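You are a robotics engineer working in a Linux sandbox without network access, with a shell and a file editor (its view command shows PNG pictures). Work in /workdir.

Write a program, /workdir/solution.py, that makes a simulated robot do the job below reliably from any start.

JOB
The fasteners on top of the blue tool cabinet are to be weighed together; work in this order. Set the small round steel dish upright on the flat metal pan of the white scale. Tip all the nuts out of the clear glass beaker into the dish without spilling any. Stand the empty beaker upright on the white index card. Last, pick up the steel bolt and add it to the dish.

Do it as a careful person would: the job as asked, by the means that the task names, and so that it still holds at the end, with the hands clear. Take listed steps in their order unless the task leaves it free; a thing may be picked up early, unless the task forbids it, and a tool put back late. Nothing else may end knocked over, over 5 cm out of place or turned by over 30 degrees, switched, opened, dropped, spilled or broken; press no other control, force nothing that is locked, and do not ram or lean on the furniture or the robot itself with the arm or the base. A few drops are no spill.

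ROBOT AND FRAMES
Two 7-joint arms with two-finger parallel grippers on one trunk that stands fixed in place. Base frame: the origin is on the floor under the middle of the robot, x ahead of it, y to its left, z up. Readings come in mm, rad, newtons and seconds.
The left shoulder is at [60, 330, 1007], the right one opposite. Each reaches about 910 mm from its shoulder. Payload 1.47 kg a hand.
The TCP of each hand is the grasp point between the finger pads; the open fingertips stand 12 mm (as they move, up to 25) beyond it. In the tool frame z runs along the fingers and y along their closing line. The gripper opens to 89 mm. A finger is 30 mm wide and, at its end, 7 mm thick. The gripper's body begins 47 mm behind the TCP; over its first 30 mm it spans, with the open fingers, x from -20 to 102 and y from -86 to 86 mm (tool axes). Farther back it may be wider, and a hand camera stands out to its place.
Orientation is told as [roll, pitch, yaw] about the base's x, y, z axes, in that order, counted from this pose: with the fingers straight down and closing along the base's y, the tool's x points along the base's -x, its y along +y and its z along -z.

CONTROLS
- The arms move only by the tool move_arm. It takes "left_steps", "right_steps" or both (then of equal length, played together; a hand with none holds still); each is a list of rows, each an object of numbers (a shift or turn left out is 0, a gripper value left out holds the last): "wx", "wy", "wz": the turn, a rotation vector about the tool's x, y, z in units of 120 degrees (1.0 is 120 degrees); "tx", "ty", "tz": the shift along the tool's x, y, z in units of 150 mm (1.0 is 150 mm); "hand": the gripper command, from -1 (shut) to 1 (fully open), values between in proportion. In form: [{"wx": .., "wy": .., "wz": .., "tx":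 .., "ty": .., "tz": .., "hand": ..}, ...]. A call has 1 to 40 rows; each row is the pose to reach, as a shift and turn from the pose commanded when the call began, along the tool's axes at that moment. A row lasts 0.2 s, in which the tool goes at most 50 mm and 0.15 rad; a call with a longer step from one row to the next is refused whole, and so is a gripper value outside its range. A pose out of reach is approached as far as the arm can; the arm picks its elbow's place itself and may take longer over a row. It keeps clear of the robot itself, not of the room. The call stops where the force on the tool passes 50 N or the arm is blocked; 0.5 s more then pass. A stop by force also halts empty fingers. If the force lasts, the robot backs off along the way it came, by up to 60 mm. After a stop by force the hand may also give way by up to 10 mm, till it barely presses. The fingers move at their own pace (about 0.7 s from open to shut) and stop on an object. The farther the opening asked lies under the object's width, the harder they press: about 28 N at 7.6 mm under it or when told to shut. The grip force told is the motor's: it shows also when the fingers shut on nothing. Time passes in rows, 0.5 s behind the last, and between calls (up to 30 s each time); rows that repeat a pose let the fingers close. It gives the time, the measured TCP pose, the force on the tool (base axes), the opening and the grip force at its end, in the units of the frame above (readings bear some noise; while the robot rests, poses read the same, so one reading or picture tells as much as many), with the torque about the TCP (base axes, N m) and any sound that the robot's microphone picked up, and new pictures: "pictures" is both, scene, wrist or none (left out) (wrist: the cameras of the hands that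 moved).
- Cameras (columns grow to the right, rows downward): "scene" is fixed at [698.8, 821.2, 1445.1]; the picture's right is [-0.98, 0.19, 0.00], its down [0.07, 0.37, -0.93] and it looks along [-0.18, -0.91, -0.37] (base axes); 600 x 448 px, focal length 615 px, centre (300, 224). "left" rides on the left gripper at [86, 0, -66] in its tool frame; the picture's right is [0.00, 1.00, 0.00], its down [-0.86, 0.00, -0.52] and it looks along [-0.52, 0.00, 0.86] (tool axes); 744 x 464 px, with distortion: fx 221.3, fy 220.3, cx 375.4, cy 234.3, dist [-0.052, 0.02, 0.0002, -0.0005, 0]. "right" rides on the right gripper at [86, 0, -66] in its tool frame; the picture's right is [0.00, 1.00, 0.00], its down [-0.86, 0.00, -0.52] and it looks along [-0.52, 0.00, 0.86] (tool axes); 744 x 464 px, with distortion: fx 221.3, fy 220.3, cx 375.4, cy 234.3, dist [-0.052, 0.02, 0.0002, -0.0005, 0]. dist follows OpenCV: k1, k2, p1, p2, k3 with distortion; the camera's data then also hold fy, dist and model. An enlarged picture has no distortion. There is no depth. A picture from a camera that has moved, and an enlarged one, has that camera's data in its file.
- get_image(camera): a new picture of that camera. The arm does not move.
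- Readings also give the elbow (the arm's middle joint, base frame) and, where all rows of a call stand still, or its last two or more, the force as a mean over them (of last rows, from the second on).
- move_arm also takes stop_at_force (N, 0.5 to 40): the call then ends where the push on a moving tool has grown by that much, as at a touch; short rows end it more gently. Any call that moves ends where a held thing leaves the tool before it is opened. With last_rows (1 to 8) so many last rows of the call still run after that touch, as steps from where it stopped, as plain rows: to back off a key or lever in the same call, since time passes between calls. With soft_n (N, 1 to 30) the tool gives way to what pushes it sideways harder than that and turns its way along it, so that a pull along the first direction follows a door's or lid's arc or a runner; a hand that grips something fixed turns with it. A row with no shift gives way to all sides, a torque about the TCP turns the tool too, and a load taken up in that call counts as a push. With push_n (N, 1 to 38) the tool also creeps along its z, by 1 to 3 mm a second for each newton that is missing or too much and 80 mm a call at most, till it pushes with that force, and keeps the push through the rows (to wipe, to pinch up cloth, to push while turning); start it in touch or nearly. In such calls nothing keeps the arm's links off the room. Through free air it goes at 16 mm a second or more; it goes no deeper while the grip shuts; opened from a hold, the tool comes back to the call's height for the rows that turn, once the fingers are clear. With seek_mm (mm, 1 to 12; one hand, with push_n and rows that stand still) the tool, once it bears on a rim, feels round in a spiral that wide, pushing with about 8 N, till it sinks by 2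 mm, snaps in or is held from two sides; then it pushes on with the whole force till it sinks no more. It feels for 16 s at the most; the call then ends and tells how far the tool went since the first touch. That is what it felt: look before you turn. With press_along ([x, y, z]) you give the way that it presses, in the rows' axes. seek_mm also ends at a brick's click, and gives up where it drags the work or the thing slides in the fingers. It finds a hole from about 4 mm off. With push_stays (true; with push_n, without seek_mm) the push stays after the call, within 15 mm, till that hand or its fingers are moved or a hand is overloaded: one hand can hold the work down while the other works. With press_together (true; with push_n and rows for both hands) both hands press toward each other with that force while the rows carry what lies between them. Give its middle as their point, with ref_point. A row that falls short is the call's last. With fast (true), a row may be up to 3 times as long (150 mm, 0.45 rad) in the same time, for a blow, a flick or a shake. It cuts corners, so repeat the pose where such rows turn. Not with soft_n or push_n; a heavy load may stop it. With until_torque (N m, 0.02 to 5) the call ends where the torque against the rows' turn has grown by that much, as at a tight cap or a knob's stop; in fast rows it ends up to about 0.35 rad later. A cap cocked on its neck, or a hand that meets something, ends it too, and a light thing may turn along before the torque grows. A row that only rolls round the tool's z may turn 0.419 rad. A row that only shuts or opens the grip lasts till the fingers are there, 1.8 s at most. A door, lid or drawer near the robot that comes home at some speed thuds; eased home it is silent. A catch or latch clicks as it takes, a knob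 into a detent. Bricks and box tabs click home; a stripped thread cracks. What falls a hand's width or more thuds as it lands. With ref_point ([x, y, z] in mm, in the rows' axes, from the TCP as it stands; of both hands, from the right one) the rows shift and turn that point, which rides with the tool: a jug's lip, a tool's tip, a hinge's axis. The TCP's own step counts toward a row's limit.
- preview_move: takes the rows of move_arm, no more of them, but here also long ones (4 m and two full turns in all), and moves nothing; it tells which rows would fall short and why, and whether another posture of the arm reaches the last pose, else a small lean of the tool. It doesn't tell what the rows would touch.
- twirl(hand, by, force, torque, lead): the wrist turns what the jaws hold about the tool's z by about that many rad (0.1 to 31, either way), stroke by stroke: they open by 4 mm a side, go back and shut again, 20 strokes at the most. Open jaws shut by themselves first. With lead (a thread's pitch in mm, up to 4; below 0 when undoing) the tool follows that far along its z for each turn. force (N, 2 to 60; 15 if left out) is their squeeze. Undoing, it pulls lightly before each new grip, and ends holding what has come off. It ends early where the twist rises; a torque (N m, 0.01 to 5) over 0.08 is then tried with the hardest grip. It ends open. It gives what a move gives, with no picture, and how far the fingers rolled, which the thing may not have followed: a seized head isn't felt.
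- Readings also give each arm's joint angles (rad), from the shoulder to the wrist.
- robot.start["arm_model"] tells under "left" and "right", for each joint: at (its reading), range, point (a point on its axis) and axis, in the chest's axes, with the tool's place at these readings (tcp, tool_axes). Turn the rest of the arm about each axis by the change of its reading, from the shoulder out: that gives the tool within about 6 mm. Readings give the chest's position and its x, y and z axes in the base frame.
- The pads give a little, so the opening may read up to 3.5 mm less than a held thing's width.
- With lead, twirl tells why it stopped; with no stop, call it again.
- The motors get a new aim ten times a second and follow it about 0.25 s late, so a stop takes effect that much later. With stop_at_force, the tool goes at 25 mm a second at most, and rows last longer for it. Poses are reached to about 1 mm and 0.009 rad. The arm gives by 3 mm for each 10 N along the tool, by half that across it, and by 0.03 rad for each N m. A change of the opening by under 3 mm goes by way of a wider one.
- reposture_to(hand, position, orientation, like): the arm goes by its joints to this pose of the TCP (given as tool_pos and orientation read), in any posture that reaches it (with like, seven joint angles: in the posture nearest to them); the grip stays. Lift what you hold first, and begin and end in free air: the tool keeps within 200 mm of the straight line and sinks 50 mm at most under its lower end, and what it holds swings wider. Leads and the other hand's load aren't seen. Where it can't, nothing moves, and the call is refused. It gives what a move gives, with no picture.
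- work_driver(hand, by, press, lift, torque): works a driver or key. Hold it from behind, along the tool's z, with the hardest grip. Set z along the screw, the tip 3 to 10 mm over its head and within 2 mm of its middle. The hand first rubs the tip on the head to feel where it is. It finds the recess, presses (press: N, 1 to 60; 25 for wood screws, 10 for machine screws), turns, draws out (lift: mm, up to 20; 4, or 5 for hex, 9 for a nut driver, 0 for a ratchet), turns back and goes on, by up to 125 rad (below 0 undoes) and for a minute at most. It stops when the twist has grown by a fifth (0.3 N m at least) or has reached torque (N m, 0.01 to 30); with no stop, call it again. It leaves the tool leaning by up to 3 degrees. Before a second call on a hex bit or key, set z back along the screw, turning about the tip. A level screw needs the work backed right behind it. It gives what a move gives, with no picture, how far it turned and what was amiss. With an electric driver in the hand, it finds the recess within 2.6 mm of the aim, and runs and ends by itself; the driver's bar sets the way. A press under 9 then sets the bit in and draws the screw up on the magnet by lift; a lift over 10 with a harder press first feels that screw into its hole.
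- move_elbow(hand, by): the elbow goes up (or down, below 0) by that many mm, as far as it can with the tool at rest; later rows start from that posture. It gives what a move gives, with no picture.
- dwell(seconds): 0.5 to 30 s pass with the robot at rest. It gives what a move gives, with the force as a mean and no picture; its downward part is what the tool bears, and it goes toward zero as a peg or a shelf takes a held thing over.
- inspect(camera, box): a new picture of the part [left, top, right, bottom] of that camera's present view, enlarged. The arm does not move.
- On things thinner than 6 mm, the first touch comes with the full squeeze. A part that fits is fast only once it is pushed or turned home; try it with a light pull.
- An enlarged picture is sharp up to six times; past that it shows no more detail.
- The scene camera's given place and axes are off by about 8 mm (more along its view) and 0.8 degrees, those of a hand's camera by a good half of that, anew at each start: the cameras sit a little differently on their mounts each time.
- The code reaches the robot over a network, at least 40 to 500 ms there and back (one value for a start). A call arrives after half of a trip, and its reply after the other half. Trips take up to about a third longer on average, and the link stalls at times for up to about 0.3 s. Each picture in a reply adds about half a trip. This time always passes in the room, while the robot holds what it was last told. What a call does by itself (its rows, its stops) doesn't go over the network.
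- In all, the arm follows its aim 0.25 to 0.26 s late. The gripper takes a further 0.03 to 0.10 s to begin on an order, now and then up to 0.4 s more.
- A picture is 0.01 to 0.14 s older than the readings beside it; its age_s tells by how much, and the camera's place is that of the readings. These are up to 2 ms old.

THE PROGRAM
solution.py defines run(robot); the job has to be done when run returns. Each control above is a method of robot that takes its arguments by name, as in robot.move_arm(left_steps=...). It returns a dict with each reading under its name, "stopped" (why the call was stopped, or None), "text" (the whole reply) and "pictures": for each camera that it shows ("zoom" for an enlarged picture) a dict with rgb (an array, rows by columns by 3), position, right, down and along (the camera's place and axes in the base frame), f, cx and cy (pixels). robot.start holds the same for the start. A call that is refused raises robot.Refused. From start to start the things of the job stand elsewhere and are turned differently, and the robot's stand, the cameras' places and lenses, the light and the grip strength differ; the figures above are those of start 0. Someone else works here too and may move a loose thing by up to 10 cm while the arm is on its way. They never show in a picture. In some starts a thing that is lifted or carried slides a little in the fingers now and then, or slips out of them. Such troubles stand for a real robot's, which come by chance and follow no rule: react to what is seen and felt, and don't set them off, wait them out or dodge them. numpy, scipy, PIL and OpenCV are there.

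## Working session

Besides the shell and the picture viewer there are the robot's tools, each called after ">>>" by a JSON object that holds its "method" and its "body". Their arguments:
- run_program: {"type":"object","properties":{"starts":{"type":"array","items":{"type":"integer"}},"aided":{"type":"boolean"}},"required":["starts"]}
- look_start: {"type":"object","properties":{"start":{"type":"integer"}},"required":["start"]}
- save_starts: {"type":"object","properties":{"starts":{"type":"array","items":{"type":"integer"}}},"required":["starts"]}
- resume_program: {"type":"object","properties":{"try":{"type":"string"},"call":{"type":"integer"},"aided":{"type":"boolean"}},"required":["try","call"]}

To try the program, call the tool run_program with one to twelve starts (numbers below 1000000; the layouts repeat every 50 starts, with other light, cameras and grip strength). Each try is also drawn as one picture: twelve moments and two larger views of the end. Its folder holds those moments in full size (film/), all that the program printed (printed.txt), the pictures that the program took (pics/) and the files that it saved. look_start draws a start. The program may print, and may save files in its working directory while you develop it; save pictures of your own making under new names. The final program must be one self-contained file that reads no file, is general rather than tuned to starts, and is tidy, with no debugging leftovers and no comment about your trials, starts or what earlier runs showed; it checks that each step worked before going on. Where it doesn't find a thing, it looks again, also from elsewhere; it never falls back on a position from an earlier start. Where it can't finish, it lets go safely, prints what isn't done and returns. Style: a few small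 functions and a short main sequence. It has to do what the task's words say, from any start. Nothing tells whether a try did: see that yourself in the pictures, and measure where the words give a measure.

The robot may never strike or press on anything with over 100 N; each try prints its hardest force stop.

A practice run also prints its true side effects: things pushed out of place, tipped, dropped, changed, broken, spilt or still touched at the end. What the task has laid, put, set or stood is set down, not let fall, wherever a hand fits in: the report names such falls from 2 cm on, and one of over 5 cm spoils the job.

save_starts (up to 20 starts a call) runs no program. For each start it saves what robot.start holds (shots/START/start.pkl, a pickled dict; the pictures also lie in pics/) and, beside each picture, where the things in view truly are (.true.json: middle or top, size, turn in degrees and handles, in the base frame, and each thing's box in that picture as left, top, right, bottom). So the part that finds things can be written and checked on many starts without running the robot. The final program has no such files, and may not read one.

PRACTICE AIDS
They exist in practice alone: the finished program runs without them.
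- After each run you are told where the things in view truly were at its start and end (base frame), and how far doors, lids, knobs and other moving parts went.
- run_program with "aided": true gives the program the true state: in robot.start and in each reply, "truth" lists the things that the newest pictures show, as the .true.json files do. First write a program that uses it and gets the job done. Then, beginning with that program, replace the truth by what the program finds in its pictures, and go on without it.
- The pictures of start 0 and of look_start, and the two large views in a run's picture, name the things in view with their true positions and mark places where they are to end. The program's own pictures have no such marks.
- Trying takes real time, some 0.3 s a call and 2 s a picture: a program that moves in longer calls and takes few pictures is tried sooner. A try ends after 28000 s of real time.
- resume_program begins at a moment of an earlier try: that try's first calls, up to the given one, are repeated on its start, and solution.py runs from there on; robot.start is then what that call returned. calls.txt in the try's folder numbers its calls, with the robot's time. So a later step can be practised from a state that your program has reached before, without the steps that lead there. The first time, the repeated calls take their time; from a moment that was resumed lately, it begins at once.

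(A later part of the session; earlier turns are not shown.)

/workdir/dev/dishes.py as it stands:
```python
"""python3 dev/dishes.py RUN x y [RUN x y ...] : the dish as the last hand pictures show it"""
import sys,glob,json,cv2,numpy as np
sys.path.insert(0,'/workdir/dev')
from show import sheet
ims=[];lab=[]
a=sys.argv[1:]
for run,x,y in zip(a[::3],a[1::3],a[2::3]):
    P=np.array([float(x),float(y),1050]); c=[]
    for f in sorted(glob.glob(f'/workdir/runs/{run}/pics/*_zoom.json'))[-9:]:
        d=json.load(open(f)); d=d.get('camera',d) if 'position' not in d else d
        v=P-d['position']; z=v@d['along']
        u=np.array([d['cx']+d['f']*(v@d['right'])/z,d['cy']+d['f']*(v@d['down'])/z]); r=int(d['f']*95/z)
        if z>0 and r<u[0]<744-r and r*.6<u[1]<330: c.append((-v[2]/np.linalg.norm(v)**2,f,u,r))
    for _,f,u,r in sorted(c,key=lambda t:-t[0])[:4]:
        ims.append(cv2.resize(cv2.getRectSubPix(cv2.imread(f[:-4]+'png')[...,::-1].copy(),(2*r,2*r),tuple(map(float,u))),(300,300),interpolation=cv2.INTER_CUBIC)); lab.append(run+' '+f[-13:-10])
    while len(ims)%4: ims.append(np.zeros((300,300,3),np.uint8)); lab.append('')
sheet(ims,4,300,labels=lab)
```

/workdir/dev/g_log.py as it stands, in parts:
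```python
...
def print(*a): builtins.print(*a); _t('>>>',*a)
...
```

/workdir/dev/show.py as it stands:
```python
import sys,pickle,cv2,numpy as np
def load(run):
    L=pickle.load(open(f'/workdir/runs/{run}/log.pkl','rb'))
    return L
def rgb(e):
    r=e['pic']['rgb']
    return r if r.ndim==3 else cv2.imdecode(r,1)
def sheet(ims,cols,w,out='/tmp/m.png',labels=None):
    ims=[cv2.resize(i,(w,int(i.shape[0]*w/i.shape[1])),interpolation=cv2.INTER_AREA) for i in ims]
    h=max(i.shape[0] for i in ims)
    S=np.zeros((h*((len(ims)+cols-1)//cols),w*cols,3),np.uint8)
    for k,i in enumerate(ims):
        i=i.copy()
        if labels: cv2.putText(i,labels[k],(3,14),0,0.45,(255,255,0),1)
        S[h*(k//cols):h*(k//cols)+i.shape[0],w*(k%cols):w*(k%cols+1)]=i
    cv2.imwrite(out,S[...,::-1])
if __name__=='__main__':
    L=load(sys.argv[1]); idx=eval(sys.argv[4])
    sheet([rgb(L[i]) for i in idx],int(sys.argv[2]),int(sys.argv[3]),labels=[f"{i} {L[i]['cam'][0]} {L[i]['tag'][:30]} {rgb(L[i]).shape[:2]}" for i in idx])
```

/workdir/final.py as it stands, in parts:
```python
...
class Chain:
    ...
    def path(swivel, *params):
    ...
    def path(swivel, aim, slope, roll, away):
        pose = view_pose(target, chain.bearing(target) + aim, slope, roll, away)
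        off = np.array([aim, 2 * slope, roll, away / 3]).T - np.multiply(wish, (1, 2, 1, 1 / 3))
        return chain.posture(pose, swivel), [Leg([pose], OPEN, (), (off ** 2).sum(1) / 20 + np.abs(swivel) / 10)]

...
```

>>> {"method": "run_program", "body": {"starts": [286,298,251,257,262,269,274,281,283,290,294,299]}}

```text
start 286: the program ran to its end; ended at 298 s after 143 calls; force stops 0; side effects: none; picture: runs/025_start286/film.png
truly, at the start (base frame, mm): steel parts dish middle [772.0, -197.0, 981.0], turned -49.0 degrees; bench scale pan top [677.0, 190.0, 1030.0], turned -90.0 degrees; lab beaker middle [597.0, -112.0, 1007.0], turned 90.0 degrees; card top [582.0, -224.0, 962.0], turned -159.0 degrees; bolt middle [756.0, -50.0, 969.0], turned -45.0 degrees; nut dish top [772.0, -197.0, 974.0], turned -49.0 degrees
truly, at the end (base frame, mm): steel parts dish middle [674.0, 190.0, 1051.0], turned -33.0 degrees; bench scale pan top [677.0, 190.0, 1030.0], turned -90.0 degrees; lab beaker middle [583.0, -226.0, 1010.0], turned 92.0 degrees; nut middle [691.0, 154.0, 1048.0], turned -48.0 degrees; nut middle [647.0, 174.0, 1048.0], turned -111.0 degrees; nut middle [688.0, 193.0, 1052.0], turned -144.0 degrees; nut middle [684.0, 174.0, 1052.0], turned 129.0 degrees; card top [582.0, -224.0, 962.0], turned -159.0 degrees; bolt middle [673.0, 203.0, 1052.0], turned 21.0 degrees; nut dish top [674.0, 190.0, 1044.0], turned -33.0 degrees; insulating tape middle [298.0, -540.0, 869.0], turned -90.0 degrees; tester power switch middle [526.0, -555.0, 910.0], turned to -30.0 degrees (shut -30.0, open 30.0); marker pen middle [268.0, -750.0, 869.0], turned -82.0 degrees; tester mode dial middle [526.0, -647.0, 910.0],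 turned to -66.0 degrees (shut -66.0, open 66.0); cell tester plug middle [586.0, -445.0, 916.0], turned -90.0 degrees
truly, parts that move: tester power switch turns from -30 (shut) to 30 (open) degrees: -30 at the start, -30 to -30 on the way, -30 at the end; tester mode dial turns from -66 (shut) to 66 (open) degrees: -66 at the start, -66 to -66 on the way, -66 at the end; scale power key slides from 0 (shut) to 2 (open) mm: -0 at the start, -0 to -0 on the way, -0 at the end; scale tare key slides from 0 (shut) to 2 (open) mm: -0 at the start, -0 to -0 on the way, -0 at the end; top tool cabinet drawer slides from 0 (shut) to 375 (open) mm: 0 at the start, 0 to 0 on the way, 0 at the end; first aid cabinet door turns from 0 (shut) to 105 (open) degrees: 0 at the start, 0 to 0 on the way, 0 at the end; second tool cabinet drawer slides from 0 (shut) to 375 (open) mm: 0 at the start, 0 to 0 on the way, 0 at the end; third tool cabinet drawer slides from 0 (shut) to 375 (open) mm: 0 at the start, 0 to 0 on the way, 0 at the end
Looking again: the dish is no longer where it was

start 298: the program ran to its end; ended at 257 s after 121 calls; force stops 0; side effects: none; picture: runs/025_start298/film.png
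truly, at the start (base frame, mm): steel parts dish middle [779.0, -241.0, 981.0], turned 105.0 degrees; bench scale pan top [710.0, 140.0, 1030.0], turned -90.0 degrees; lab beaker middle [630.0, -162.0, 1007.0], turned 90.0 degrees; card top [499.0, -218.0, 962.0], turned 100.0 degrees; bolt middle [455.0, 71.0, 969.0], turned 94.0 degrees; nut dish top [779.0, -241.0, 974.0], turned 105.0 degrees; index card middle [499.0, -218.0, 961.0], turned -76.0 degrees
truly, at the end (base frame, mm): steel parts dish middle [703.0, 133.0, 1051.0], turned 139.0 degrees; bench scale pan top [710.0, 140.0, 1030.0], turned -90.0 degrees; lab beaker middle [497.0, -219.0, 1010.0], turned 79.0 degrees; nut middle [721.0, 86.0, 1052.0], turned -161.0 degrees; nut middle [690.0, 135.0, 1048.0], turned -5.0 degrees; nut middle [694.0, 99.0, 1048.0], turned -52.0 degrees; nut middle [697.0, 118.0, 1052.0], turned -87.0 degrees; card top [499.0, -218.0, 962.0], turned 100.0 degrees; bolt middle [710.0, 135.0, 1053.0], turned 109.0 degrees; nut dish top [703.0, 133.0, 1044.0], turned 139.0 degrees; insulating tape middle [298.0, -590.0, 869.0], turned -90.0 degrees; tester power switch middle [526.0, -605.0, 910.0], turned to -30.0 degrees (shut -30.0, open 30.0); cell tester plug middle [586.0, -495.0, 916.0], turned -90.0 degrees; tester mode dial middle [527.0, -697.0, 910.0], turned to -66.0 degrees (shut -66.0, open 66.0); marker pen middle [268.0, -800.0, 869.0], turned -82.0 degrees
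truly, parts that move: tester power switch turns from -30 (shut) to 30 (open) degrees: -30 at the start, -30 to -30 on the way, -30 at the end; tester mode dial turns from -66 (shut) to 66 (open) degrees: -66 at the start, -66 to -66 on the way, -66 at the end; scale power key slides from 0 (shut) to 2 (open) mm: -0 at the start, -0 to -0 on the way, -0 at the end; top tool cabinet drawer slides from 0 (shut) to 375 (open) mm: 0 at the start, 0 to 0 on the way, 0 at the end; scale tare key slides from 0 (shut) to 2 (open) mm: -0 at the start, -0 to -0 on the way, -0 at the end; first aid cabinet door turns from 0 (shut) to 105 (open) degrees: 0 at the start, 0 to 0 on the way, 0 at the end; second tool cabinet drawer slides from 0 (shut) to 375 (open) mm: 0 at the start, 0 to 0 on the way, 0 at the end; third tool cabinet drawer slides from 0 (shut) to 375 (open) mm: 0 at the start, 0 to 0 on the way, 0 at the end

start 251: the program ran to its end; ended at 295 s after 121 calls; force stops 0; side effects: none; picture: runs/025_start251/film.png
truly, at the start (base frame, mm): steel parts dish middle [760.0, -27.0, 981.0], turned 134.0 degrees; bench scale pan top [681.0, 240.0, 1030.0], turned -90.0 degrees; lab beaker middle [601.0, -62.0, 1007.0], turned 90.0 degrees; card top [499.0, -148.0, 962.0], turned 87.0 degrees; bolt middle [519.0, 75.0, 969.0], turned -128.0 degrees; nut dish top [760.0, -27.0, 974.0], turned 134.0 degrees; index card middle [499.0, -148.0, 961.0], turned -89.0 degrees; bench scale middle [713.0, 240.0, 995.0], turned 90.0 degrees
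truly, at the end (base frame, mm): steel parts dish middle [679.0, 240.0, 1051.0], turned 167.0 degrees; bench scale pan top [681.0, 240.0, 1030.0], turned -90.0 degrees; lab beaker middle [498.0, -148.0, 1010.0], turned 53.0 degrees; nut middle [657.0, 238.0, 1048.0], turned 151.0 degrees; nut middle [686.0, 206.0, 1052.0], turned 171.0 degrees; nut middle [687.0, 224.0, 1048.0], turned 118.0 degrees; nut middle [664.0, 220.0, 1048.0], turned 115.0 degrees; card top [500.0, -148.0, 962.0], turned 87.0 degrees; bolt middle [674.0, 233.0, 1057.0], turned -103.0 degrees; nut dish top [679.0, 240.0, 1044.0], turned 167.0 degrees; insulating tape middle [298.0, -490.0, 869.0], turned -90.0 degrees; marker pen middle [268.0, -700.0, 869.0], turned -82.0 degrees; tester power switch middle [526.0, -505.0, 910.0], turned to -30.0 degrees (shut -30.0, open 30.0); tester mode dial middle [526.0, -597.0, 910.0], turned to -66.0 degrees (shut -66.0, open 66.0); tester start button middle [531.0, -675.0, 910.0], slid to -0.0 (shut 0.0, open 4.0)
truly, parts that move: tester power switch turns from -30 (shut) to 30 (open) degrees: -30 at the start, -30 to -30 on the way, -30 at the end; tester mode dial turns from -66 (shut) to 66 (open) degrees: -66 at the start, -66 to -66 on the way, -66 at the end; tester start button slides from 0 (shut) to 4 (open) mm: -0 at the start, -0 to -0 on the way, -0 at the end; scale power key slides from 0 (shut) to 2 (open) mm: -0 at the start, -0 to -0 on the way, -0 at the end; top tool cabinet drawer slides from 0 (shut) to 375 (open) mm: 0 at the start, 0 to 0 on the way, 0 at the end; scale tare key slides from 0 (shut) to 2 (open) mm: -0 at the start, -0 to -0 on the way, -0 at the end; first aid cabinet door turns from 0 (shut) to 105 (open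) degrees: 0 at the start, 0 to 0 on the way, 0 at the end; second tool cabinet drawer slides from 0 (shut) to 375 (open) mm: 0 at the start, 0 to 0 on the way, 0 at the end

start 257: the program ran to its end; ended at 1076 s after 437 calls; force stops 0; side effects: none; picture: runs/025_start257/film.png
truly, at the start (base frame, mm): steel parts dish middle [428.0, -603.0, 981.0], turned 32.0 degrees; bench scale pan top [625.0, -305.0, 1031.0], turned -135.0 degrees; lab beaker middle [362.0, -455.0, 1007.0], turned 45.0 degrees; card top [245.0, -550.0, 962.0], turned -118.0 degrees; bolt middle [412.0, -357.0, 969.0], turned 130.0 degrees; nut dish top [428.0, -603.0, 974.0], turned 32.0 degrees
truly, at the end (base frame, mm): steel parts dish middle [625.0, -305.0, 1052.0], turned 68.0 degrees; bench scale pan top [625.0, -305.0, 1031.0], turned -135.0 degrees; lab beaker middle [243.0, -550.0, 1010.0], turned 18.0 degrees; nut middle [607.0, -325.0, 1053.0], turned 72.0 degrees; nut middle [614.0, -308.0, 1049.0], turned -18.0 degrees; nut middle [630.0, -321.0, 1049.0], turned -28.0 degrees; nut middle [621.0, -287.0, 1049.0], turned -139.0 degrees; card top [245.0, -550.0, 962.0], turned -118.0 degrees; bolt middle [448.0, -354.0, 965.0], turned -166.0 degrees; nut dish top [625.0, -305.0, 1045.0], turned 68.0 degrees; index card middle [245.0, -550.0, 961.0], turned 66.0 degrees; top tool cabinet drawer middle [452.0, -424.0, 872.0], slid to 0.0 (shut 0.0, open 375.0); cell tester plug middle [135.0, -764.0, 916.0], turned -135.0 degrees
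truly, parts that move: top tool cabinet drawer slides from 0 (shut) to 375 (open) mm: 0 at the start, 0 to 0 on the way, 0 at the end; scale power key slides from 0 (shut) to 2 (open) mm: -0 at the start, -0 to -0 on the way, -0 at the end; scale tare key slides from 0 (shut) to 2 (open) mm: -0 at the start, -0 to -0 on the way, -0 at the end; second tool cabinet drawer slides from 0 (shut) to 375 (open) mm: 0 at the start, 0 to 0 on the way, 0 at the end; first aid cabinet door turns from 0 (shut) to 105 (open) degrees: 0 at the start, 0 to 0 on the way, 0 at the end; tester power switch turns from -30 (shut) to 30 (open) degrees: -30 at the start, -30 to -30 on the way, -30 at the end; third tool cabinet drawer slides from 0 (shut) to 375 (open) mm: 0 at the start, 0 to 0 on the way, 0 at the end; fourth tool cabinet drawer slides from 0 (shut) to 375 (open) mm: 0 at the start, 0 to 0 on the way, 0 at the end
Looking again: the bolt is not between the fingers
Looking again: the bolt is no longer where it was
Looking again: the bolt is no longer where it was
Looking again: the bolt is no longer where it was
Looking again: the bolt is no longer where it was
Looking again: the bolt is no longer where it was
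Looking again: the bolt is no longer where it was
Looking again: the bolt is not to be seen where it should be
Looking again: the bolt is no longer where it was
Looking again: the bolt is no longer where it was
Looking again: the bolt is no longer where it was
Looking again: the bolt is no longer where it was
Looking again: the bolt is not to be seen where it should be
Looking again: the bolt is no longer where it was
Looking again: the bolt is no longer where it was
Not done: add bolt

start 262: the program ran to its end; ended at 271 s after 121 calls; force stops 0; side effects: none; picture: runs/025_start262/film.png
truly, at the start (base frame, mm): steel parts dish middle [764.0, -130.0, 981.0], turned 53.0 degrees; bench scale pan top [645.0, 190.0, 1030.0], turned -90.0 degrees; lab beaker middle [565.0, -112.0, 1007.0], turned 90.0 degrees; card top [558.0, -234.0, 962.0], turned -35.0 degrees; bolt middle [490.0, 12.0, 969.0], turned 107.0 degrees; nut dish top [764.0, -130.0, 974.0], turned 53.0 degrees; index card middle [558.0, -234.0, 961.0], turned 149.0 degrees
truly, at the end (base frame, mm): steel parts dish middle [645.0, 196.0, 1051.0], turned 62.0 degrees; bench scale pan top [645.0, 190.0, 1030.0], turned -90.0 degrees; lab beaker middle [558.0, -234.0, 1010.0], turned 47.0 degrees; nut middle [626.0, 207.0, 1048.0], turned 153.0 degrees; nut middle [657.0, 196.0, 1048.0], turned -133.0 degrees; nut middle [638.0, 192.0, 1048.0], turned 175.0 degrees; nut middle [645.0, 146.0, 1052.0], turned -161.0 degrees; card top [558.0, -234.0, 962.0], turned -35.0 degrees; bolt middle [647.0, 193.0, 1059.0], turned 99.0 degrees; nut dish top [645.0, 196.0, 1044.0], turned 62.0 degrees; insulating tape middle [298.0, -540.0, 869.0], turned -90.0 degrees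; tester power switch middle [526.0, -555.0, 910.0], turned to -30.0 degrees (shut -30.0, open 30.0); marker pen middle [268.0, -750.0, 869.0], turned -82.0 degrees; tester mode dial middle [526.0, -647.0, 910.0], turned to -66.0 degrees (shut -66.0, open 66.0); cell tester plug middle [586.0, -445.0, 916.0], turned -90.0 degrees
truly, parts that move: tester power switch turns from -30 (shut) to 30 (open) degrees: -30 at the start, -30 to -30 on the way, -30 at the end; tester mode dial turns from -66 (shut) to 66 (open) degrees: -66 at the start, -66 to -66 on the way, -66 at the end; scale power key slides from 0 (shut) to 2 (open) mm: -0 at the start, -0 to -0 on the way, -0 at the end; scale tare key slides from 0 (shut) to 2 (open) mm: -0 at the start, -0 to -0 on the way, -0 at the end; top tool cabinet drawer slides from 0 (shut) to 375 (open) mm: 0 at the start, 0 to 0 on the way, 0 at the end; first aid cabinet door turns from 0 (shut) to 105 (open) degrees: 0 at the start, 0 to 0 on the way, 0 at the end; second tool cabinet drawer slides from 0 (shut) to 375 (open) mm: 0 at the start, 0 to 0 on the way, 0 at the end; third tool cabinet drawer slides from 0 (shut) to 375 (open) mm: 0 at the start, 0 to 0 on the way, 0 at the end

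start 269: the program ran to its end; ended at 354 s after 159 calls; force stops 0; side effects: none; picture: runs/025_start269/film.png
truly, at the start (base frame, mm): steel parts dish middle [756.0, -146.0, 981.0], turned 91.0 degrees; bench scale pan top [633.0, 190.0, 1030.0], turned -90.0 degrees; lab beaker middle [553.0, -112.0, 1007.0], turned 90.0 degrees; card top [441.0, -157.0, 962.0], turned 85.0 degrees; bolt middle [586.0, -16.0, 969.0], turned -146.0 degrees; nut dish top [756.0, -146.0, 974.0], turned 91.0 degrees; index card middle [441.0, -157.0, 961.0], turned -91.0 degrees
truly, at the end (base frame, mm): steel parts dish middle [619.0, 187.0, 1051.0], turned 145.0 degrees; bench scale pan top [633.0, 190.0, 1030.0], turned -90.0 degrees; lab beaker middle [440.0, -157.0, 1010.0], turned 44.0 degrees; nut middle [642.0, 142.0, 1048.0], turned -138.0 degrees; nut middle [619.0, 213.0, 1048.0], turned -49.0 degrees; nut middle [591.0, 144.0, 1048.0], turned -108.0 degrees; nut middle [608.0, 143.0, 1048.0], turned -25.0 degrees; card top [441.0, -157.0, 962.0], turned 85.0 degrees; bolt middle [630.0, 179.0, 1052.0], turned -134.0 degrees; nut dish top [619.0, 187.0, 1044.0], turned 145.0 degrees; insulating tape middle [248.0, -540.0, 869.0], turned -90.0 degrees; tester power switch middle [476.0, -555.0, 910.0], turned to -30.0 degrees (shut -30.0, open 30.0); tester mode dial middle [476.0, -647.0, 910.0], turned to -66.0 degrees (shut -66.0, open 66.0); cell tester plug middle [536.0, -445.0, 916.0], turned -90.0 degrees; marker pen middle [218.0, -750.0, 869.0], turned -82.0 degrees; tester start button middle [481.0, -725.0, 910.0], slid to -0.0 (shut 0.0, open 4.0)
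truly, parts that move: tester power switch turns from -30 (shut) to 30 (open) degrees: -30 at the start, -30 to -30 on the way, -30 at the end; tester mode dial turns from -66 (shut) to 66 (open) degrees: -66 at the start, -66 to -66 on the way, -66 at the end; tester start button slides from 0 (shut) to 4 (open) mm: -0 at the start, -0 to -0 on the way, -0 at the end; scale power key slides from 0 (shut) to 2 (open) mm: -0 at the start, -0 to -0 on the way, -0 at the end; scale tare key slides from 0 (shut) to 2 (open) mm: -0 at the start, -0 to -0 on the way, -0 at the end; top tool cabinet drawer slides from 0 (shut) to 375 (open) mm: 0 at the start, 0 to 0 on the way, 0 at the end; first aid cabinet door turns from 0 (shut) to 105 (open) degrees: 0 at the start, 0 to 0 on the way, 0 at the end; second tool cabinet drawer slides from 0 (shut) to 375 (open) mm: 0 at the start, 0 to 0 on the way, 0 at the end
Looking again: the beaker has slid too far down in the fingers

start 274: the program ran to its end; ended at 325 s after 144 calls; force stops 0; side effects: none; picture: runs/025_start274/film.png
truly, at the start (base frame, mm): steel parts dish middle [748.0, -166.0, 981.0], turned 48.0 degrees; bench scale pan top [621.0, 140.0, 1030.0], turned -90.0 degrees; lab beaker middle [541.0, -162.0, 1007.0], turned 90.0 degrees; card top [619.0, -324.0, 962.0], turned 176.0 degrees; bolt middle [438.0, 149.0, 969.0], turned 136.0 degrees; nut dish top [748.0, -166.0, 974.0], turned 48.0 degrees; bench scale middle [653.0, 140.0, 995.0], turned 90.0 degrees
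truly, at the end (base frame, mm): steel parts dish middle [607.0, 140.0, 1051.0], turned 66.0 degrees; bench scale pan top [621.0, 140.0, 1030.0], turned -90.0 degrees; lab beaker middle [618.0, -325.0, 1010.0], turned 40.0 degrees; nut middle [631.0, 133.0, 1048.0], turned -123.0 degrees; nut middle [611.0, 164.0, 1048.0], turned 64.0 degrees; nut middle [577.0, 147.0, 1048.0], turned -135.0 degrees; nut middle [590.0, 159.0, 1048.0], turned -113.0 degrees; card top [619.0, -324.0, 962.0], turned 176.0 degrees; bolt middle [602.0, 132.0, 1056.0], turned 141.0 degrees; nut dish top [607.0, 140.0, 1044.0], turned 66.0 degrees; insulating tape middle [248.0, -590.0, 869.0], turned -90.0 degrees; tester power switch middle [476.0, -605.0, 910.0], turned to -30.0 degrees (shut -30.0, open 30.0); cell tester plug middle [536.0, -495.0, 916.0], turned -90.0 degrees; tester mode dial middle [476.0, -697.0, 910.0], turned to -66.0 degrees (shut -66.0, open 66.0)
truly, parts that move: tester power switch turns from -30 (shut) to 30 (open) degrees: -30 at the start, -30 to -30 on the way, -30 at the end; tester mode dial turns from -66 (shut) to 66 (open) degrees: -66 at the start, -66 to -66 on the way, -66 at the end; scale power key slides from 0 (shut) to 2 (open) mm: -0 at the start, -0 to -0 on the way, -0 at the end; scale tare key slides from 0 (shut) to 2 (open) mm: -0 at the start, -0 to -0 on the way, -0 at the end; top tool cabinet drawer slides from 0 (shut) to 375 (open) mm: 0 at the start, 0 to 0 on the way, 0 at the end; first aid cabinet door turns from 0 (shut) to 105 (open) degrees: 0 at the start, 0 to 0 on the way, 0 at the end; second tool cabinet drawer slides from 0 (shut) to 375 (open) mm: 0 at the start, 0 to 0 on the way, 0 at the end; third tool cabinet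 drawer slides from 0 (shut) to 375 (open) mm: 0 at the start, 0 to 0 on the way, 0 at the end
Looking again: the dish is no longer where it was

start 281: the program ran to its end; ended at 244 s after 121 calls; force stops 0; side effects: none; picture: runs/025_start281/film.png
truly, at the start (base frame, mm): steel parts dish middle [771.0, -101.0, 981.0], turned 92.0 degrees; bench scale pan top [714.0, 140.0, 1031.0], turned -90.0 degrees; lab beaker middle [634.0, -162.0, 1007.0], turned 90.0 degrees; card top [760.0, -290.0, 962.0], turned 83.0 degrees; bolt middle [542.0, 120.0, 969.0], turned 135.0 degrees; nut dish top [771.0, -101.0, 974.0], turned 92.0 degrees
truly, at the end (base frame, mm): steel parts dish middle [711.0, 133.0, 1052.0], turned 85.0 degrees; bench scale pan top [714.0, 140.0, 1031.0], turned -90.0 degrees; lab beaker middle [761.0, -291.0, 1010.0], turned 115.0 degrees; nut middle [689.0, 181.0, 1049.0], turned 154.0 degrees; nut middle [736.0, 179.0, 1049.0], turned -80.0 degrees; nut middle [690.0, 141.0, 1049.0], turned -91.0 degrees; nut middle [712.0, 176.0, 1053.0], turned 178.0 degrees; card top [760.0, -290.0, 962.0], turned 83.0 degrees; bolt middle [710.0, 135.0, 1058.0], turned 157.0 degrees; nut dish top [711.0, 133.0, 1045.0], turned 85.0 degrees; insulating tape middle [298.0, -590.0, 869.0], turned -90.0 degrees; tester power switch middle [526.0, -605.0, 910.0], turned to -30.0 degrees (shut -30.0, open 30.0); cell tester plug middle [586.0, -495.0, 916.0], turned -90.0 degrees; tester mode dial middle [526.0, -697.0, 910.0], turned to -66.0 degrees (shut -66.0, open 66.0); marker pen middle [268.0, -800.0, 869.0], turned -82.0 degrees
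truly, parts that move: tester power switch turns from -30 (shut) to 30 (open) degrees: -30 at the start, -30 to -30 on the way, -30 at the end; tester mode dial turns from -66 (shut) to 66 (open) degrees: -66 at the start, -66 to -66 on the way, -66 at the end; scale power key slides from 0 (shut) to 2 (open) mm: -0 at the start, -0 to -0 on the way, -0 at the end; top tool cabinet drawer slides from 0 (shut) to 375 (open) mm: 0 at the start, 0 to 0 on the way, 0 at the end; scale tare key slides from 0 (shut) to 2 (open) mm: -0 at the start, -0 to -0 on the way, -0 at the end; first aid cabinet door turns from 0 (shut) to 105 (open) degrees: 0 at the start, 0 to 0 on the way, 0 at the end; second tool cabinet drawer slides from 0 (shut) to 375 (open) mm: 0 at the start, 0 to 0 on the way, 0 at the end; third tool cabinet drawer slides from 0 (shut) to 375 (open) mm: 0 at the start, 0 to 0 on the way, 0 at the end

start 283: the program ran to its end; ended at 674 s after 292 calls; force stops 0; side effects: none; picture: runs/025_start283/film.png
truly, at the start (base frame, mm): steel parts dish middle [747.0, -198.0, 981.0], turned 97.0 degrees; bench scale pan top [688.0, 190.0, 1030.0], turned -90.0 degrees; lab beaker middle [608.0, -112.0, 1007.0], turned 90.0 degrees; card top [564.0, -235.0, 962.0], turned 8.0 degrees; bolt middle [729.0, -7.0, 969.0], turned 66.0 degrees; nut dish top [747.0, -198.0, 974.0], turned 97.0 degrees
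truly, at the end (base frame, mm): steel parts dish middle [684.0, 185.0, 1051.0], turned 86.0 degrees; bench scale pan top [688.0, 190.0, 1030.0], turned -90.0 degrees; lab beaker middle [563.0, -235.0, 1010.0], turned 83.0 degrees; nut middle [691.0, 170.0, 1053.0], turned 11.0 degrees; nut middle [677.0, 190.0, 1048.0], turned -68.0 degrees; nut middle [651.0, 149.0, 1052.0], turned -95.0 degrees; nut middle [702.0, 175.0, 1048.0], turned 20.0 degrees; card top [564.0, -235.0, 962.0], turned 8.0 degrees; bolt middle [677.0, 190.0, 1058.0], turned 53.0 degrees; nut dish top [684.0, 185.0, 1044.0], turned 86.0 degrees; insulating tape middle [298.0, -540.0, 869.0], turned -90.0 degrees; tester power switch middle [526.0, -555.0, 910.0], turned to -30.0 degrees (shut -30.0, open 30.0); marker pen middle [268.0, -750.0, 869.0], turned -82.0 degrees; tester mode dial middle [526.0, -647.0, 910.0], turned to -66.0 degrees (shut -66.0, open 66.0); cell tester plug middle [586.0, -445.0, 916.0], turned -90.0 degrees
truly, parts that move: tester power switch turns from -30 (shut) to 30 (open) degrees: -30 at the start, -30 to -30 on the way, -30 at the end; tester mode dial turns from -66 (shut) to 66 (open) degrees: -66 at the start, -66 to -66 on the way, -66 at the end; scale power key slides from 0 (shut) to 2 (open) mm: -0 at the start, -0 to -0 on the way, -0 at the end; scale tare key slides from 0 (shut) to 2 (open) mm: -0 at the start, -0 to -0 on the way, -0 at the end; top tool cabinet drawer slides from 0 (shut) to 375 (open) mm: 0 at the start, 0 to 0 on the way, 0 at the end; first aid cabinet door turns from 0 (shut) to 105 (open) degrees: 0 at the start, 0 to 0 on the way, 0 at the end; second tool cabinet drawer slides from 0 (shut) to 375 (open) mm: 0 at the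 start, 0 to 0 on the way, 0 at the end; third tool cabinet drawer slides from 0 (shut) to 375 (open) mm: 0 at the start, 0 to 0 on the way, 0 at the end
Looking again: the dish is no longer where it was
Looking again: the beaker has slid too far down in the fingers
Looking again: the beaker has slid too far down in the fingers
Looking again: the beaker has slid too far down in the fingers
Looking again: the bolt is no longer where it was

start 290: the program ran to its end; ended at 241 s after 121 calls; force stops 0; side effects: none; picture: runs/025_start290/film.png
truly, at the start (base frame, mm): steel parts dish middle [758.0, -63.0, 981.0], turned 66.0 degrees; bench scale pan top [631.0, 190.0, 1030.0], turned -90.0 degrees; lab beaker middle [551.0, -112.0, 1007.0], turned 90.0 degrees; card top [452.0, -156.0, 962.0], turned -85.0 degrees; bolt middle [434.0, 3.0, 969.0], turned -79.0 degrees; nut dish top [758.0, -63.0, 974.0], turned 66.0 degrees; index card middle [452.0, -156.0, 961.0], turned 99.0 degrees; bench scale middle [663.0, 190.0, 995.0], turned 90.0 degrees; top tool cabinet drawer middle [519.0, 20.0, 872.0], slid to 0.0 (shut 0.0, open 375.0)
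truly, at the end (base frame, mm): steel parts dish middle [615.0, 181.0, 1051.0], turned 98.0 degrees; bench scale pan top [631.0, 190.0, 1030.0], turned -90.0 degrees; lab beaker middle [452.0, -156.0, 1010.0], turned 63.0 degrees; nut middle [609.0, 234.0, 1048.0], turned 105.0 degrees; nut middle [646.0, 186.0, 1048.0], turned 37.0 degrees; nut middle [637.0, 224.0, 1048.0], turned 118.0 degrees; nut middle [625.0, 201.0, 1052.0], turned 165.0 degrees; card top [452.0, -156.0, 962.0], turned -85.0 degrees; bolt middle [625.0, 184.0, 1052.0], turned -42.0 degrees; nut dish top [615.0, 181.0, 1044.0], turned 98.0 degrees; insulating tape middle [248.0, -540.0, 869.0], turned -90.0 degrees; tester power switch middle [476.0, -555.0, 910.0], turned to -30.0 degrees (shut -30.0, open 30.0); tester mode dial middle [476.0, -647.0, 910.0], turned to -66.0 degrees (shut -66.0, open 66.0); cell tester plug middle [536.0, -445.0, 916.0], turned -90.0 degrees; marker pen middle [218.0, -750.0, 869.0], turned -82.0 degrees; tester start button middle [481.0, -725.0, 910.0], slid to -0.0 (shut 0.0, open 4.0)
truly, parts that move: top tool cabinet drawer slides from 0 (shut) to 375 (open) mm: 0 at the start, 0 to 0 on the way, 0 at the end; tester power switch turns from -30 (shut) to 30 (open) degrees: -30 at the start, -30 to -30 on the way, -30 at the end; tester mode dial turns from -66 (shut) to 66 (open) degrees: -66 at the start, -66 to -66 on the way, -66 at the end; tester start button slides from 0 (shut) to 4 (open) mm: -0 at the start, -0 to -0 on the way, -0 at the end; scale power key slides from 0 (shut) to 2 (open) mm: -0 at the start, -0 to -0 on the way, -0 at the end; scale tare key slides from 0 (shut) to 2 (open) mm: -0 at the start, -0 to -0 on the way, -0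 at the end; first aid cabinet door turns from 0 (shut) to 105 (open) degrees: 0 at the start, 0 to 0 on the way, 0 at the end; second tool cabinet drawer slides from 0 (shut) to 375 (open) mm: 0 at the start, 0 to 0 on the way, 0 at the end

start 294: the program ran to its end; ended at 451 s after 222 calls; force stops 0; side effects: none; picture: runs/025_start294/film.png
truly, at the start (base frame, mm): steel parts dish middle [795.0, -77.0, 981.0], turned -93.0 degrees; bench scale pan top [636.0, 190.0, 1030.0], turned -90.0 degrees; lab beaker middle [556.0, -112.0, 1007.0], turned 90.0 degrees; card top [643.0, -236.0, 962.0], turned -150.0 degrees; bolt middle [595.0, -14.0, 969.0], turned -179.0 degrees; nut dish top [795.0, -77.0, 974.0], turned -93.0 degrees
truly, at the end (base frame, mm): steel parts dish middle [637.0, 191.0, 1051.0], turned -89.0 degrees; bench scale pan top [636.0, 190.0, 1030.0], turned -90.0 degrees; lab beaker middle [642.0, -237.0, 1010.0], turned 82.0 degrees; nut middle [598.0, 165.0, 1052.0], turned 167.0 degrees; nut middle [636.0, 169.0, 1048.0], turned -46.0 degrees; nut middle [639.0, 146.0, 1048.0], turned -60.0 degrees; nut middle [639.0, 194.0, 1048.0], turned 66.0 degrees; card top [643.0, -235.0, 962.0], turned -150.0 degrees; bolt middle [638.0, 188.0, 1056.0], turned -171.0 degrees; nut dish top [637.0, 191.0, 1044.0], turned -89.0 degrees; insulating tape middle [298.0, -540.0, 869.0], turned -90.0 degrees; tester power switch middle [526.0, -555.0, 910.0], turned to -30.0 degrees (shut -30.0, open 30.0); marker pen middle [268.0, -750.0, 869.0], turned -82.0 degrees; tester mode dial middle [527.0, -647.0, 910.0], turned to -66.0 degrees (shut -66.0, open 66.0); cell tester plug middle [586.0, -445.0, 916.0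], turned -90.0 degrees
truly, parts that move: tester power switch turns from -30 (shut) to 30 (open) degrees: -30 at the start, -30 to -30 on the way, -30 at the end; tester mode dial turns from -66 (shut) to 66 (open) degrees: -66 at the start, -66 to -66 on the way, -66 at the end; scale power key slides from 0 (shut) to 2 (open) mm: -0 at the start, -0 to -0 on the way, -0 at the end; scale tare key slides from 0 (shut) to 2 (open) mm: -0 at the start, -0 to -0 on the way, -0 at the end; top tool cabinet drawer slides from 0 (shut) to 375 (open) mm: 0 at the start, 0 to 0 on the way, 0 at the end; first aid cabinet door turns from 0 (shut) to 105 (open) degrees: 0 at the start, 0 to 0 on the way, 0 at the end; second tool cabinet drawer slides from 0 (shut) to 375 (open) mm: 0 at the start, 0 to 0 on the way, 0 at the end; third tool cabinet drawer slides from 0 (shut) to 375 (open) mm: 0 at the start, 0 to 0 on the way, 0 at the end
Looking again: the dish is no longer where it was
Looking again: the dish met no support
Looking again: the bolt is not between the fingers

start 299: the program ran to its end; ended at 286 s after 121 calls; force stops 0; side effects: none; picture: runs/025_start299/film.png
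truly, at the start (base frame, mm): steel parts dish middle [783.0, -155.0, 981.0], turned -46.0 degrees; bench scale pan top [702.0, 190.0, 1030.0], turned -90.0 degrees; lab beaker middle [622.0, -112.0, 1007.0], turned 90.0 degrees; card top [535.0, -227.0, 962.0], turned -174.0 degrees; bolt middle [548.0, 28.0, 969.0], turned 115.0 degrees; nut dish top [783.0, -155.0, 974.0], turned -46.0 degrees; index card middle [535.0, -227.0, 961.0], turned 10.0 degrees
truly, at the end (base frame, mm): steel parts dish middle [701.0, 188.0, 1051.0], turned -34.0 degrees; bench scale pan top [702.0, 190.0, 1030.0], turned -90.0 degrees; lab beaker middle [534.0, -226.0, 1010.0], turned 85.0 degrees; nut middle [744.0, 191.0, 1052.0], turned -111.0 degrees; nut middle [708.0, 165.0, 1048.0], turned 33.0 degrees; nut middle [673.0, 186.0, 1048.0], turned 135.0 degrees; card top [535.0, -227.0, 962.0], turned -174.0 degrees; bolt middle [690.0, 189.0, 1060.0], turned 82.0 degrees; nut dish top [701.0, 188.0, 1044.0], turned -34.0 degrees; insulating tape middle [298.0, -540.0, 869.0], turned -90.0 degrees; tester power switch middle [526.0, -555.0, 910.0], turned to -30.0 degrees (shut -30.0, open 30.0); marker pen middle [268.0, -750.0, 869.0], turned -82.0 degrees; tester mode dial middle [527.0, -647.0, 910.0], turned to -66.0 degrees (shut -66.0, open 66.0); cell tester plug middle [586.0, -445.0, 916.0], turned -90.0 degrees
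truly, parts that move: tester power switch turns from -30 (shut) to 30 (open) degrees: -30 at the start, -30 to -30 on the way, -30 at the end; tester mode dial turns from -66 (shut) to 66 (open) degrees: -66 at the start, -66 to -66 on the way, -66 at the end; scale power key slides from 0 (shut) to 2 (open) mm: -0 at the start, -0 to -0 on the way, -0 at the end; top tool cabinet drawer slides from 0 (shut) to 375 (open) mm: 0 at the start, 0 to 0 on the way, 0 at the end; scale tare key slides from 0 (shut) to 2 (open) mm: -0 at the start, -0 to -0 on the way, -0 at the end; first aid cabinet door turns from 0 (shut) to 105 (open) degrees: 0 at the start, 0 to 0 on the way, 0 at the end; second tool cabinet drawer slides from 0 (shut) to 375 (open) mm: 0 at the start, 0 to 0 on the way, 0 at the end; third tool cabinet drawer slides from 0 (shut) to 375 (open) mm: 0 at the start, 0 to 0 on the way, 0 at the end
```

```bash
cd /workdir && OMP_NUM_THREADS=1 python3 dev/dishes.py 025_start299 701 188 && cp /tmp/m.png /tmp/d.png; ls runs/025_start257/pics/*_zoom.png | xargs -n1 basename | sed 's/_zoom.png//' | sed -n 28,62p | tr '\n' ' '; sed -n '83,135p' runs/025_start257/calls.txt | awk '{printf "%s:%s:%s ",$1,$2,substr($4,1,3)}'
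```

```text
088 090 098 103 105 107 119 121 123 125 129 131 133 136 140 142 146 149 151 153 156 159 161 163 167 169 173 175 177 180 183 185 187 189 193 83:194.8:ins 84:197.9:mov 85:198.1:ins 86:200.8:mov 87:200.9:ins 88:203.2:mov 89:205.3:mov 90:206.2:mov 91:207.1:mov 92:208.2:mov 93:210.9:mov 94:212.2:mov 95:216.1:rep 96:219.0:rep 97:219.2:ins 98:221.0:rep 99:221.1:ins 100:223.2:rep 101:223.4:ins 102:225.3:rep 103:225.5:ins 104:229.2:rep 105:231.2:rep 106:231.4:ins 107:236.0:rep 108:236.2:ins 109:241.5:rep 110:241.7:ins 111:243.6:rep 112:243.8:ins 113:266.4:rep 114:267.9:mov 115:268.1:ins 116:271.2:mov 117:271.3:ins 118:274.0:mov 119:276.2:rep 120:279.8:rep 121:280.0:ins 122:282.6:rep 123:282.8:ins 124:284.5:rep 125:284.6:ins 126:286.2:rep 127:286.4:ins 128:289.7:rep 129:291.7:rep 130:291.8:ins 131:298.0:rep 132:298.2:ins 133:303.4:rep 134:303.6:ins 135:306.2:rep 
```

View /tmp/d.png

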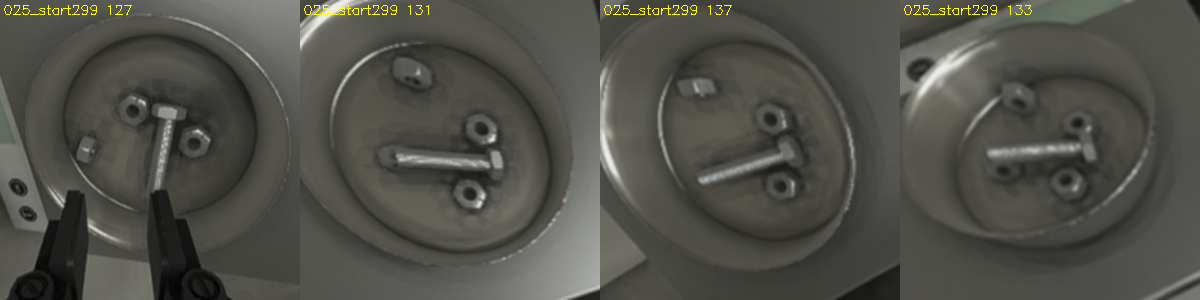

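```bash
cd /workdir && cat > /tmp/s2.py <<'E'
import sys,cv2,json,numpy as np
sys.path.insert(0,'dev')
from show import sheet
run=sys.argv[1]; P=np.array(eval(sys.argv[2]),float); R=float(sys.argv[3]); idx=sys.argv[4:]; ims=[]
for i in idx:
    f=f'runs/{run}/pics/{int(i):03d}_zoom'; d=json.load(open(f+'.json')); v=P-d['position']; z=v@d['along']
    u=(d['cx']+d['f']*(v@d['right'])/z,d['cy']+d['f']*(v@d['down'])/z); r=int(d['f']*R/z)
    ims.append(cv2.resize(cv2.getRectSubPix(cv2.imread(f+'.png')[...,::-1].copy(),(2*r,2*r),tuple(map(float,u))),(260,260),interpolation=cv2.INTER_CUBIC))
sheet(ims,5,260,labels=idx)
E
python3 /tmp/s2.py 025_start257 448,-354,965 100 103 105 107 119 121 123 125 129 131 133 136 140 142 167 169
```

```text
(no output)
```

View /tmp/m.png

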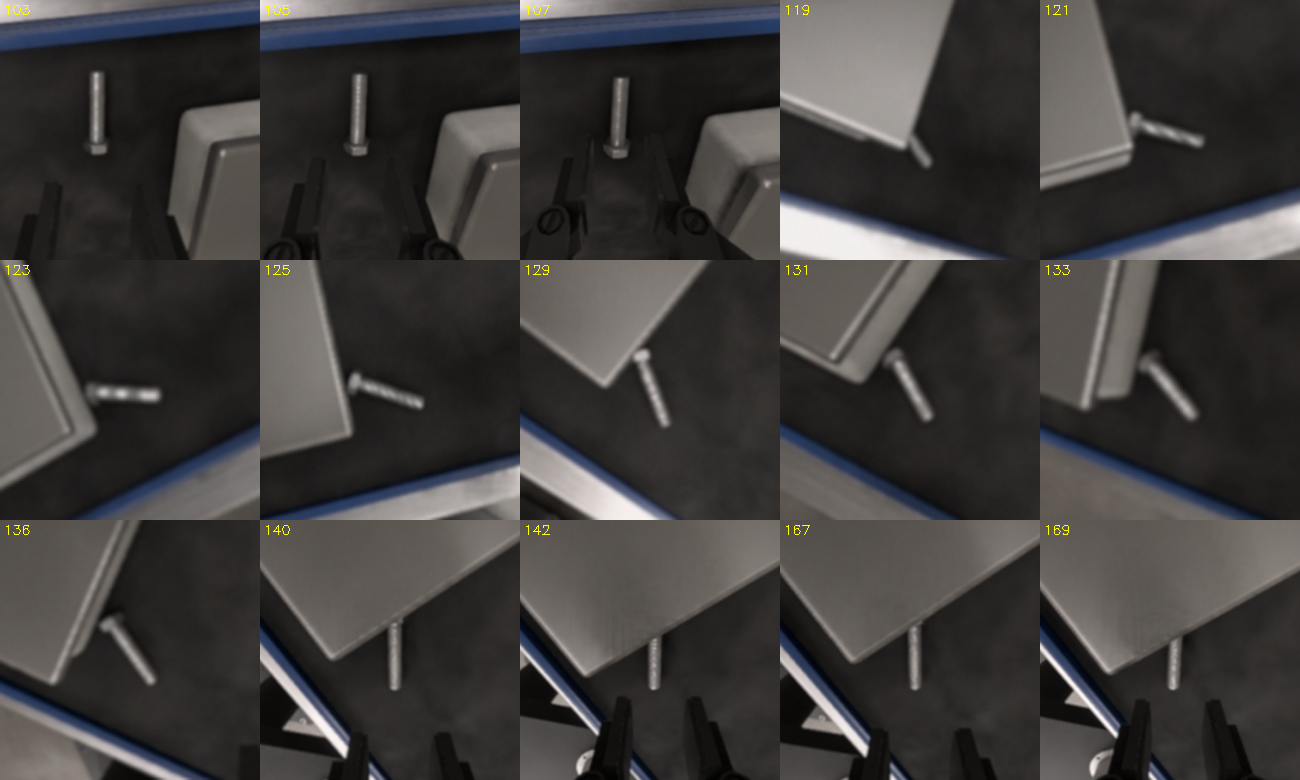

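```bash
cd /workdir && ls runs/025_start294/pics/*_zoom.png | xargs -n1 basename | sed 's/_zoom.png//' | sed -n 20,42p | tr '\n' ' '; echo; sed -n '42,90p' runs/025_start294/calls.txt | awk '{printf "%s:%s:%s ",$1,$2,substr($4,1,3)}'; ls runs/025_start294/film
```

```text
054 058 060 063 066 070 072 091 094 096 098 102 104 106 108 112 114 116 120 123 125 132 138 
42:83.6:ins 43:85.3:rep 44:85.4:ins 45:101.5:rep 46:104.1:mov 47:104.2:ins 48:106.6:mov 49:106.8:ins 50:108.8:mov 51:109.0:ins 52:110.6:mov 53:111.8:mov 54:111.9:ins 55:113.3:mov 56:115.9:mov 57:116.0:ins 58:119.5:mov 59:119.6:ins 60:121.3:mov 61:123.5:mov 62:127.9:mov 63:128.7:mov 64:130.1:mov 65:131.1:mov 66:135.7:mov 67:140.5:mov 68:145.3:mov 69:146.5:mov 70:149.1:mov 71:151.7:mov 72:154.0:rep 73:156.0:rep 74:156.1:ins 75:158.2:rep 76:158.3:ins 77:160.8:rep 78:160.9:ins 79:162.6:rep 80:162.7:ins 81:165.4:rep 82:168.6:rep 83:168.7:ins 84:171.6:rep 85:171.7:ins 86:173.9:rep 87:174.0:ins 88:176.4:rep 89:176.5:ins 90:193.0:rep 00_0s.png
01_19s.png
02_58s.png
03_76s.png
04_109s.png
05_130s.png
06_169s.png
07_216s.png
08_266s.png
09_324s.png
10_386s.png
11_451s.png
```

```bash
cd /workdir && python3 - <<'E'
import sys,cv2,glob
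sys.path.insert(0,'dev')
from show import sheet
f=[f'runs/025_start294/pics/{i:03d}_zoom.png' for i in (66,70,72)]+['runs/025_start294/film/05_130s.png','runs/025_start294/film/06_169s.png','runs/025_start294/pics/091_zoom.png']
sheet([cv2.imread(x)[...,::-1] for x in f],3,430,labels=[x[-12:] for x in f])
E
ls runs/025_start294/pics | sed -n '/072_zoom.png/,/091_zoom.png/p' | tr '\n' ' '
```

```text
072_zoom.png 091_zoom.json 091_zoom.png 
```

View /tmp/m.png

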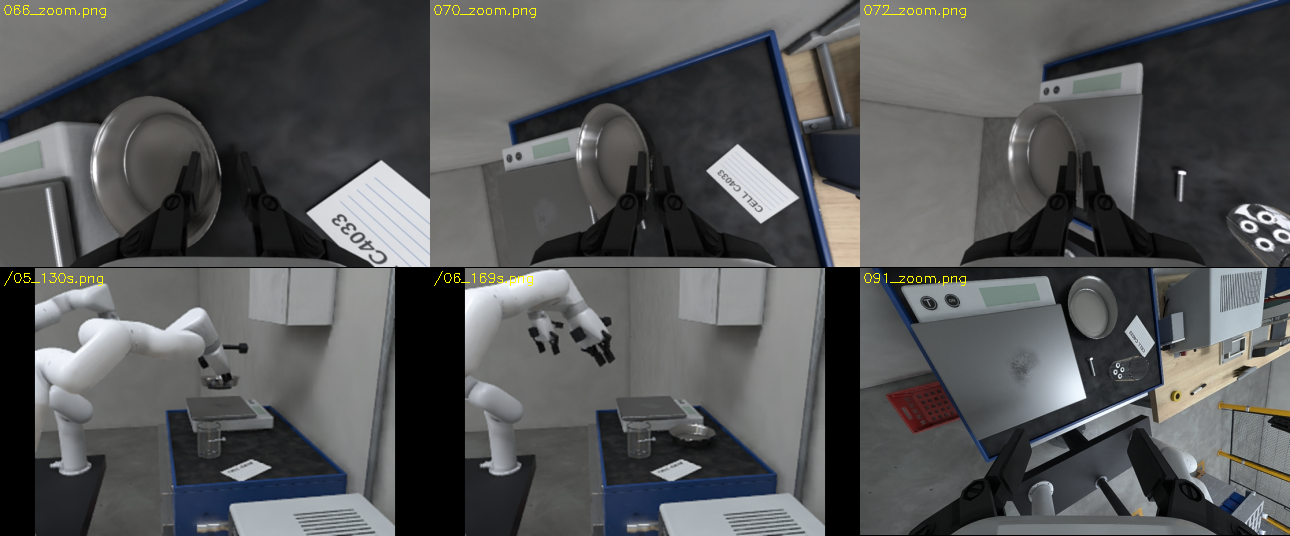

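```bash
cd /workdir && cat > solution.py <<'E'
def run(robot):
    s = robot.start
    for h in ("left", "right"):
        print(h, s.get(h + "_tool_pos"), s.get(h + "_orientation"), s.get(h + "_gripper_width"), s.get(h + "_contact_force"), s["stopped"])
    r = robot.inspect(camera="right", box=[0, 0, 744, 464])
    r = robot.inspect(camera="scene", box=[220, 120, 420, 270])
    print([t for t in r["truth"] if t["name"] == "steel parts dish"])
E
```

```text
(no output)
```

>>> {"method": "resume_program", "body": {"try": "025_start294", "call": 62, "aided": true}}

```text
start 294: the program ran to its end; ended at 124 s after 2 calls; force stops 0; side effects: nut dish is still touched; picture: runs/026_start294/film.png
truly, at the start (base frame, mm): steel parts dish middle [795.0, -77.0, 981.0], turned -93.0 degrees; bench scale pan top [636.0, 190.0, 1030.0], turned -90.0 degrees; lab beaker middle [556.0, -112.0, 1007.0], turned 90.0 degrees; card top [643.0, -236.0, 962.0], turned -150.0 degrees; bolt middle [595.0, -14.0, 969.0], turned -179.0 degrees; nut dish top [795.0, -77.0, 974.0], turned -93.0 degrees
truly, at the end (base frame, mm): steel parts dish middle [638.0, 171.0, 1052.0], turned -83.0 degrees; bench scale pan top [636.0, 190.0, 1030.0], turned -90.0 degrees; lab beaker middle [556.0, -112.0, 1007.0], turned 90.0 degrees; card top [643.0, -236.0, 962.0], turned -150.0 degrees; bolt middle [595.0, -14.0, 969.0], turned -179.0 degrees; nut dish top [637.0, 171.0, 1045.0], turned -83.0 degrees; bench scale middle [668.0, 190.0, 995.0], turned 90.0 degrees; scale power key middle [784.0, 255.0, 1015.0], slid to -0.0 (shut 0.0, open 2.0); top tool cabinet drawer middle [569.0, 20.0, 872.0], slid to 0.0 (shut 0.0, open 375.0); scale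 tare key middle [784.0, 290.0, 1015.0], slid to -0.0 (shut 0.0, open 2.0); second tool cabinet drawer middle [569.0, 20.0, 779.0], slid to 0.0 (shut 0.0, open 375.0); index card middle [643.0, -236.0, 961.0], turned 34.0 degrees; third tool cabinet drawer middle [569.0, 20.0, 685.0], slid to 0.0 (shut 0.0, open 375.0)
truly, parts that move: tester power switch turns from -30 (shut) to 30 (open) degrees: -30 at the start, -30 to -30 on the way, -30 at the end; tester mode dial turns from -66 (shut) to 66 (open) degrees: -66 at the start, -66 to -66 on the way, -66 at the end; scale power key slides from 0 (shut) to 2 (open) mm: -0 at the start, -0 to -0 on the way, -0 at the end; scale tare key slides from 0 (shut) to 2 (open) mm: -0 at the start, -0 to -0 on the way, -0 at the end; top tool cabinet drawer slides from 0 (shut) to 375 (open) mm: 0 at the start, 0 to 0 on the way, 0 at the end; first aid cabinet door turns from 0 (shut) to 105 (open) degrees: 0 at the start, 0 to 0 on the way, 0 at the end; second tool cabinet drawer slides from 0 (shut) to 375 (open) mm: 0 at the start, 0 to 0 on the way, 0 at the end; third tool cabinet drawer slides from 0 (shut) to 375 (open) mm: 0 at the start, 0 to 0 on the way, 0 at the end
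left [249.7, 506.5, 1207.1] [0.0, 0.293, -2.391] 88.9 [-0.1, 0.6, 0.2] None
right [643.5, 88.8, 1088.4] [-0.627, 0.419, 2.937] 6.0 [0.1, -0.8, -1.2] None
[{'name': 'steel parts dish', 'centre': [638.0, 171.0, 1052.0], 'size': [150.0, 146.0, 42.0], 'yaw': -83.0, 'tilt': 2, 'foot_top_z': [1028.0, 1076.0]}]
```

```bash
cd /workdir && cp old/final_v3.py solution.py && python3 - <<'E'
import sys,cv2,glob
sys.path.insert(0,'dev')
from show import sheet
f=sorted(glob.glob('runs/026_start294/pics/*_zoom.png'))[-2:]
sheet([cv2.imread(x)[...,::-1] for x in f],2,500,labels=[x[-12:] for x in f])
E
```

```text
(no output)
```

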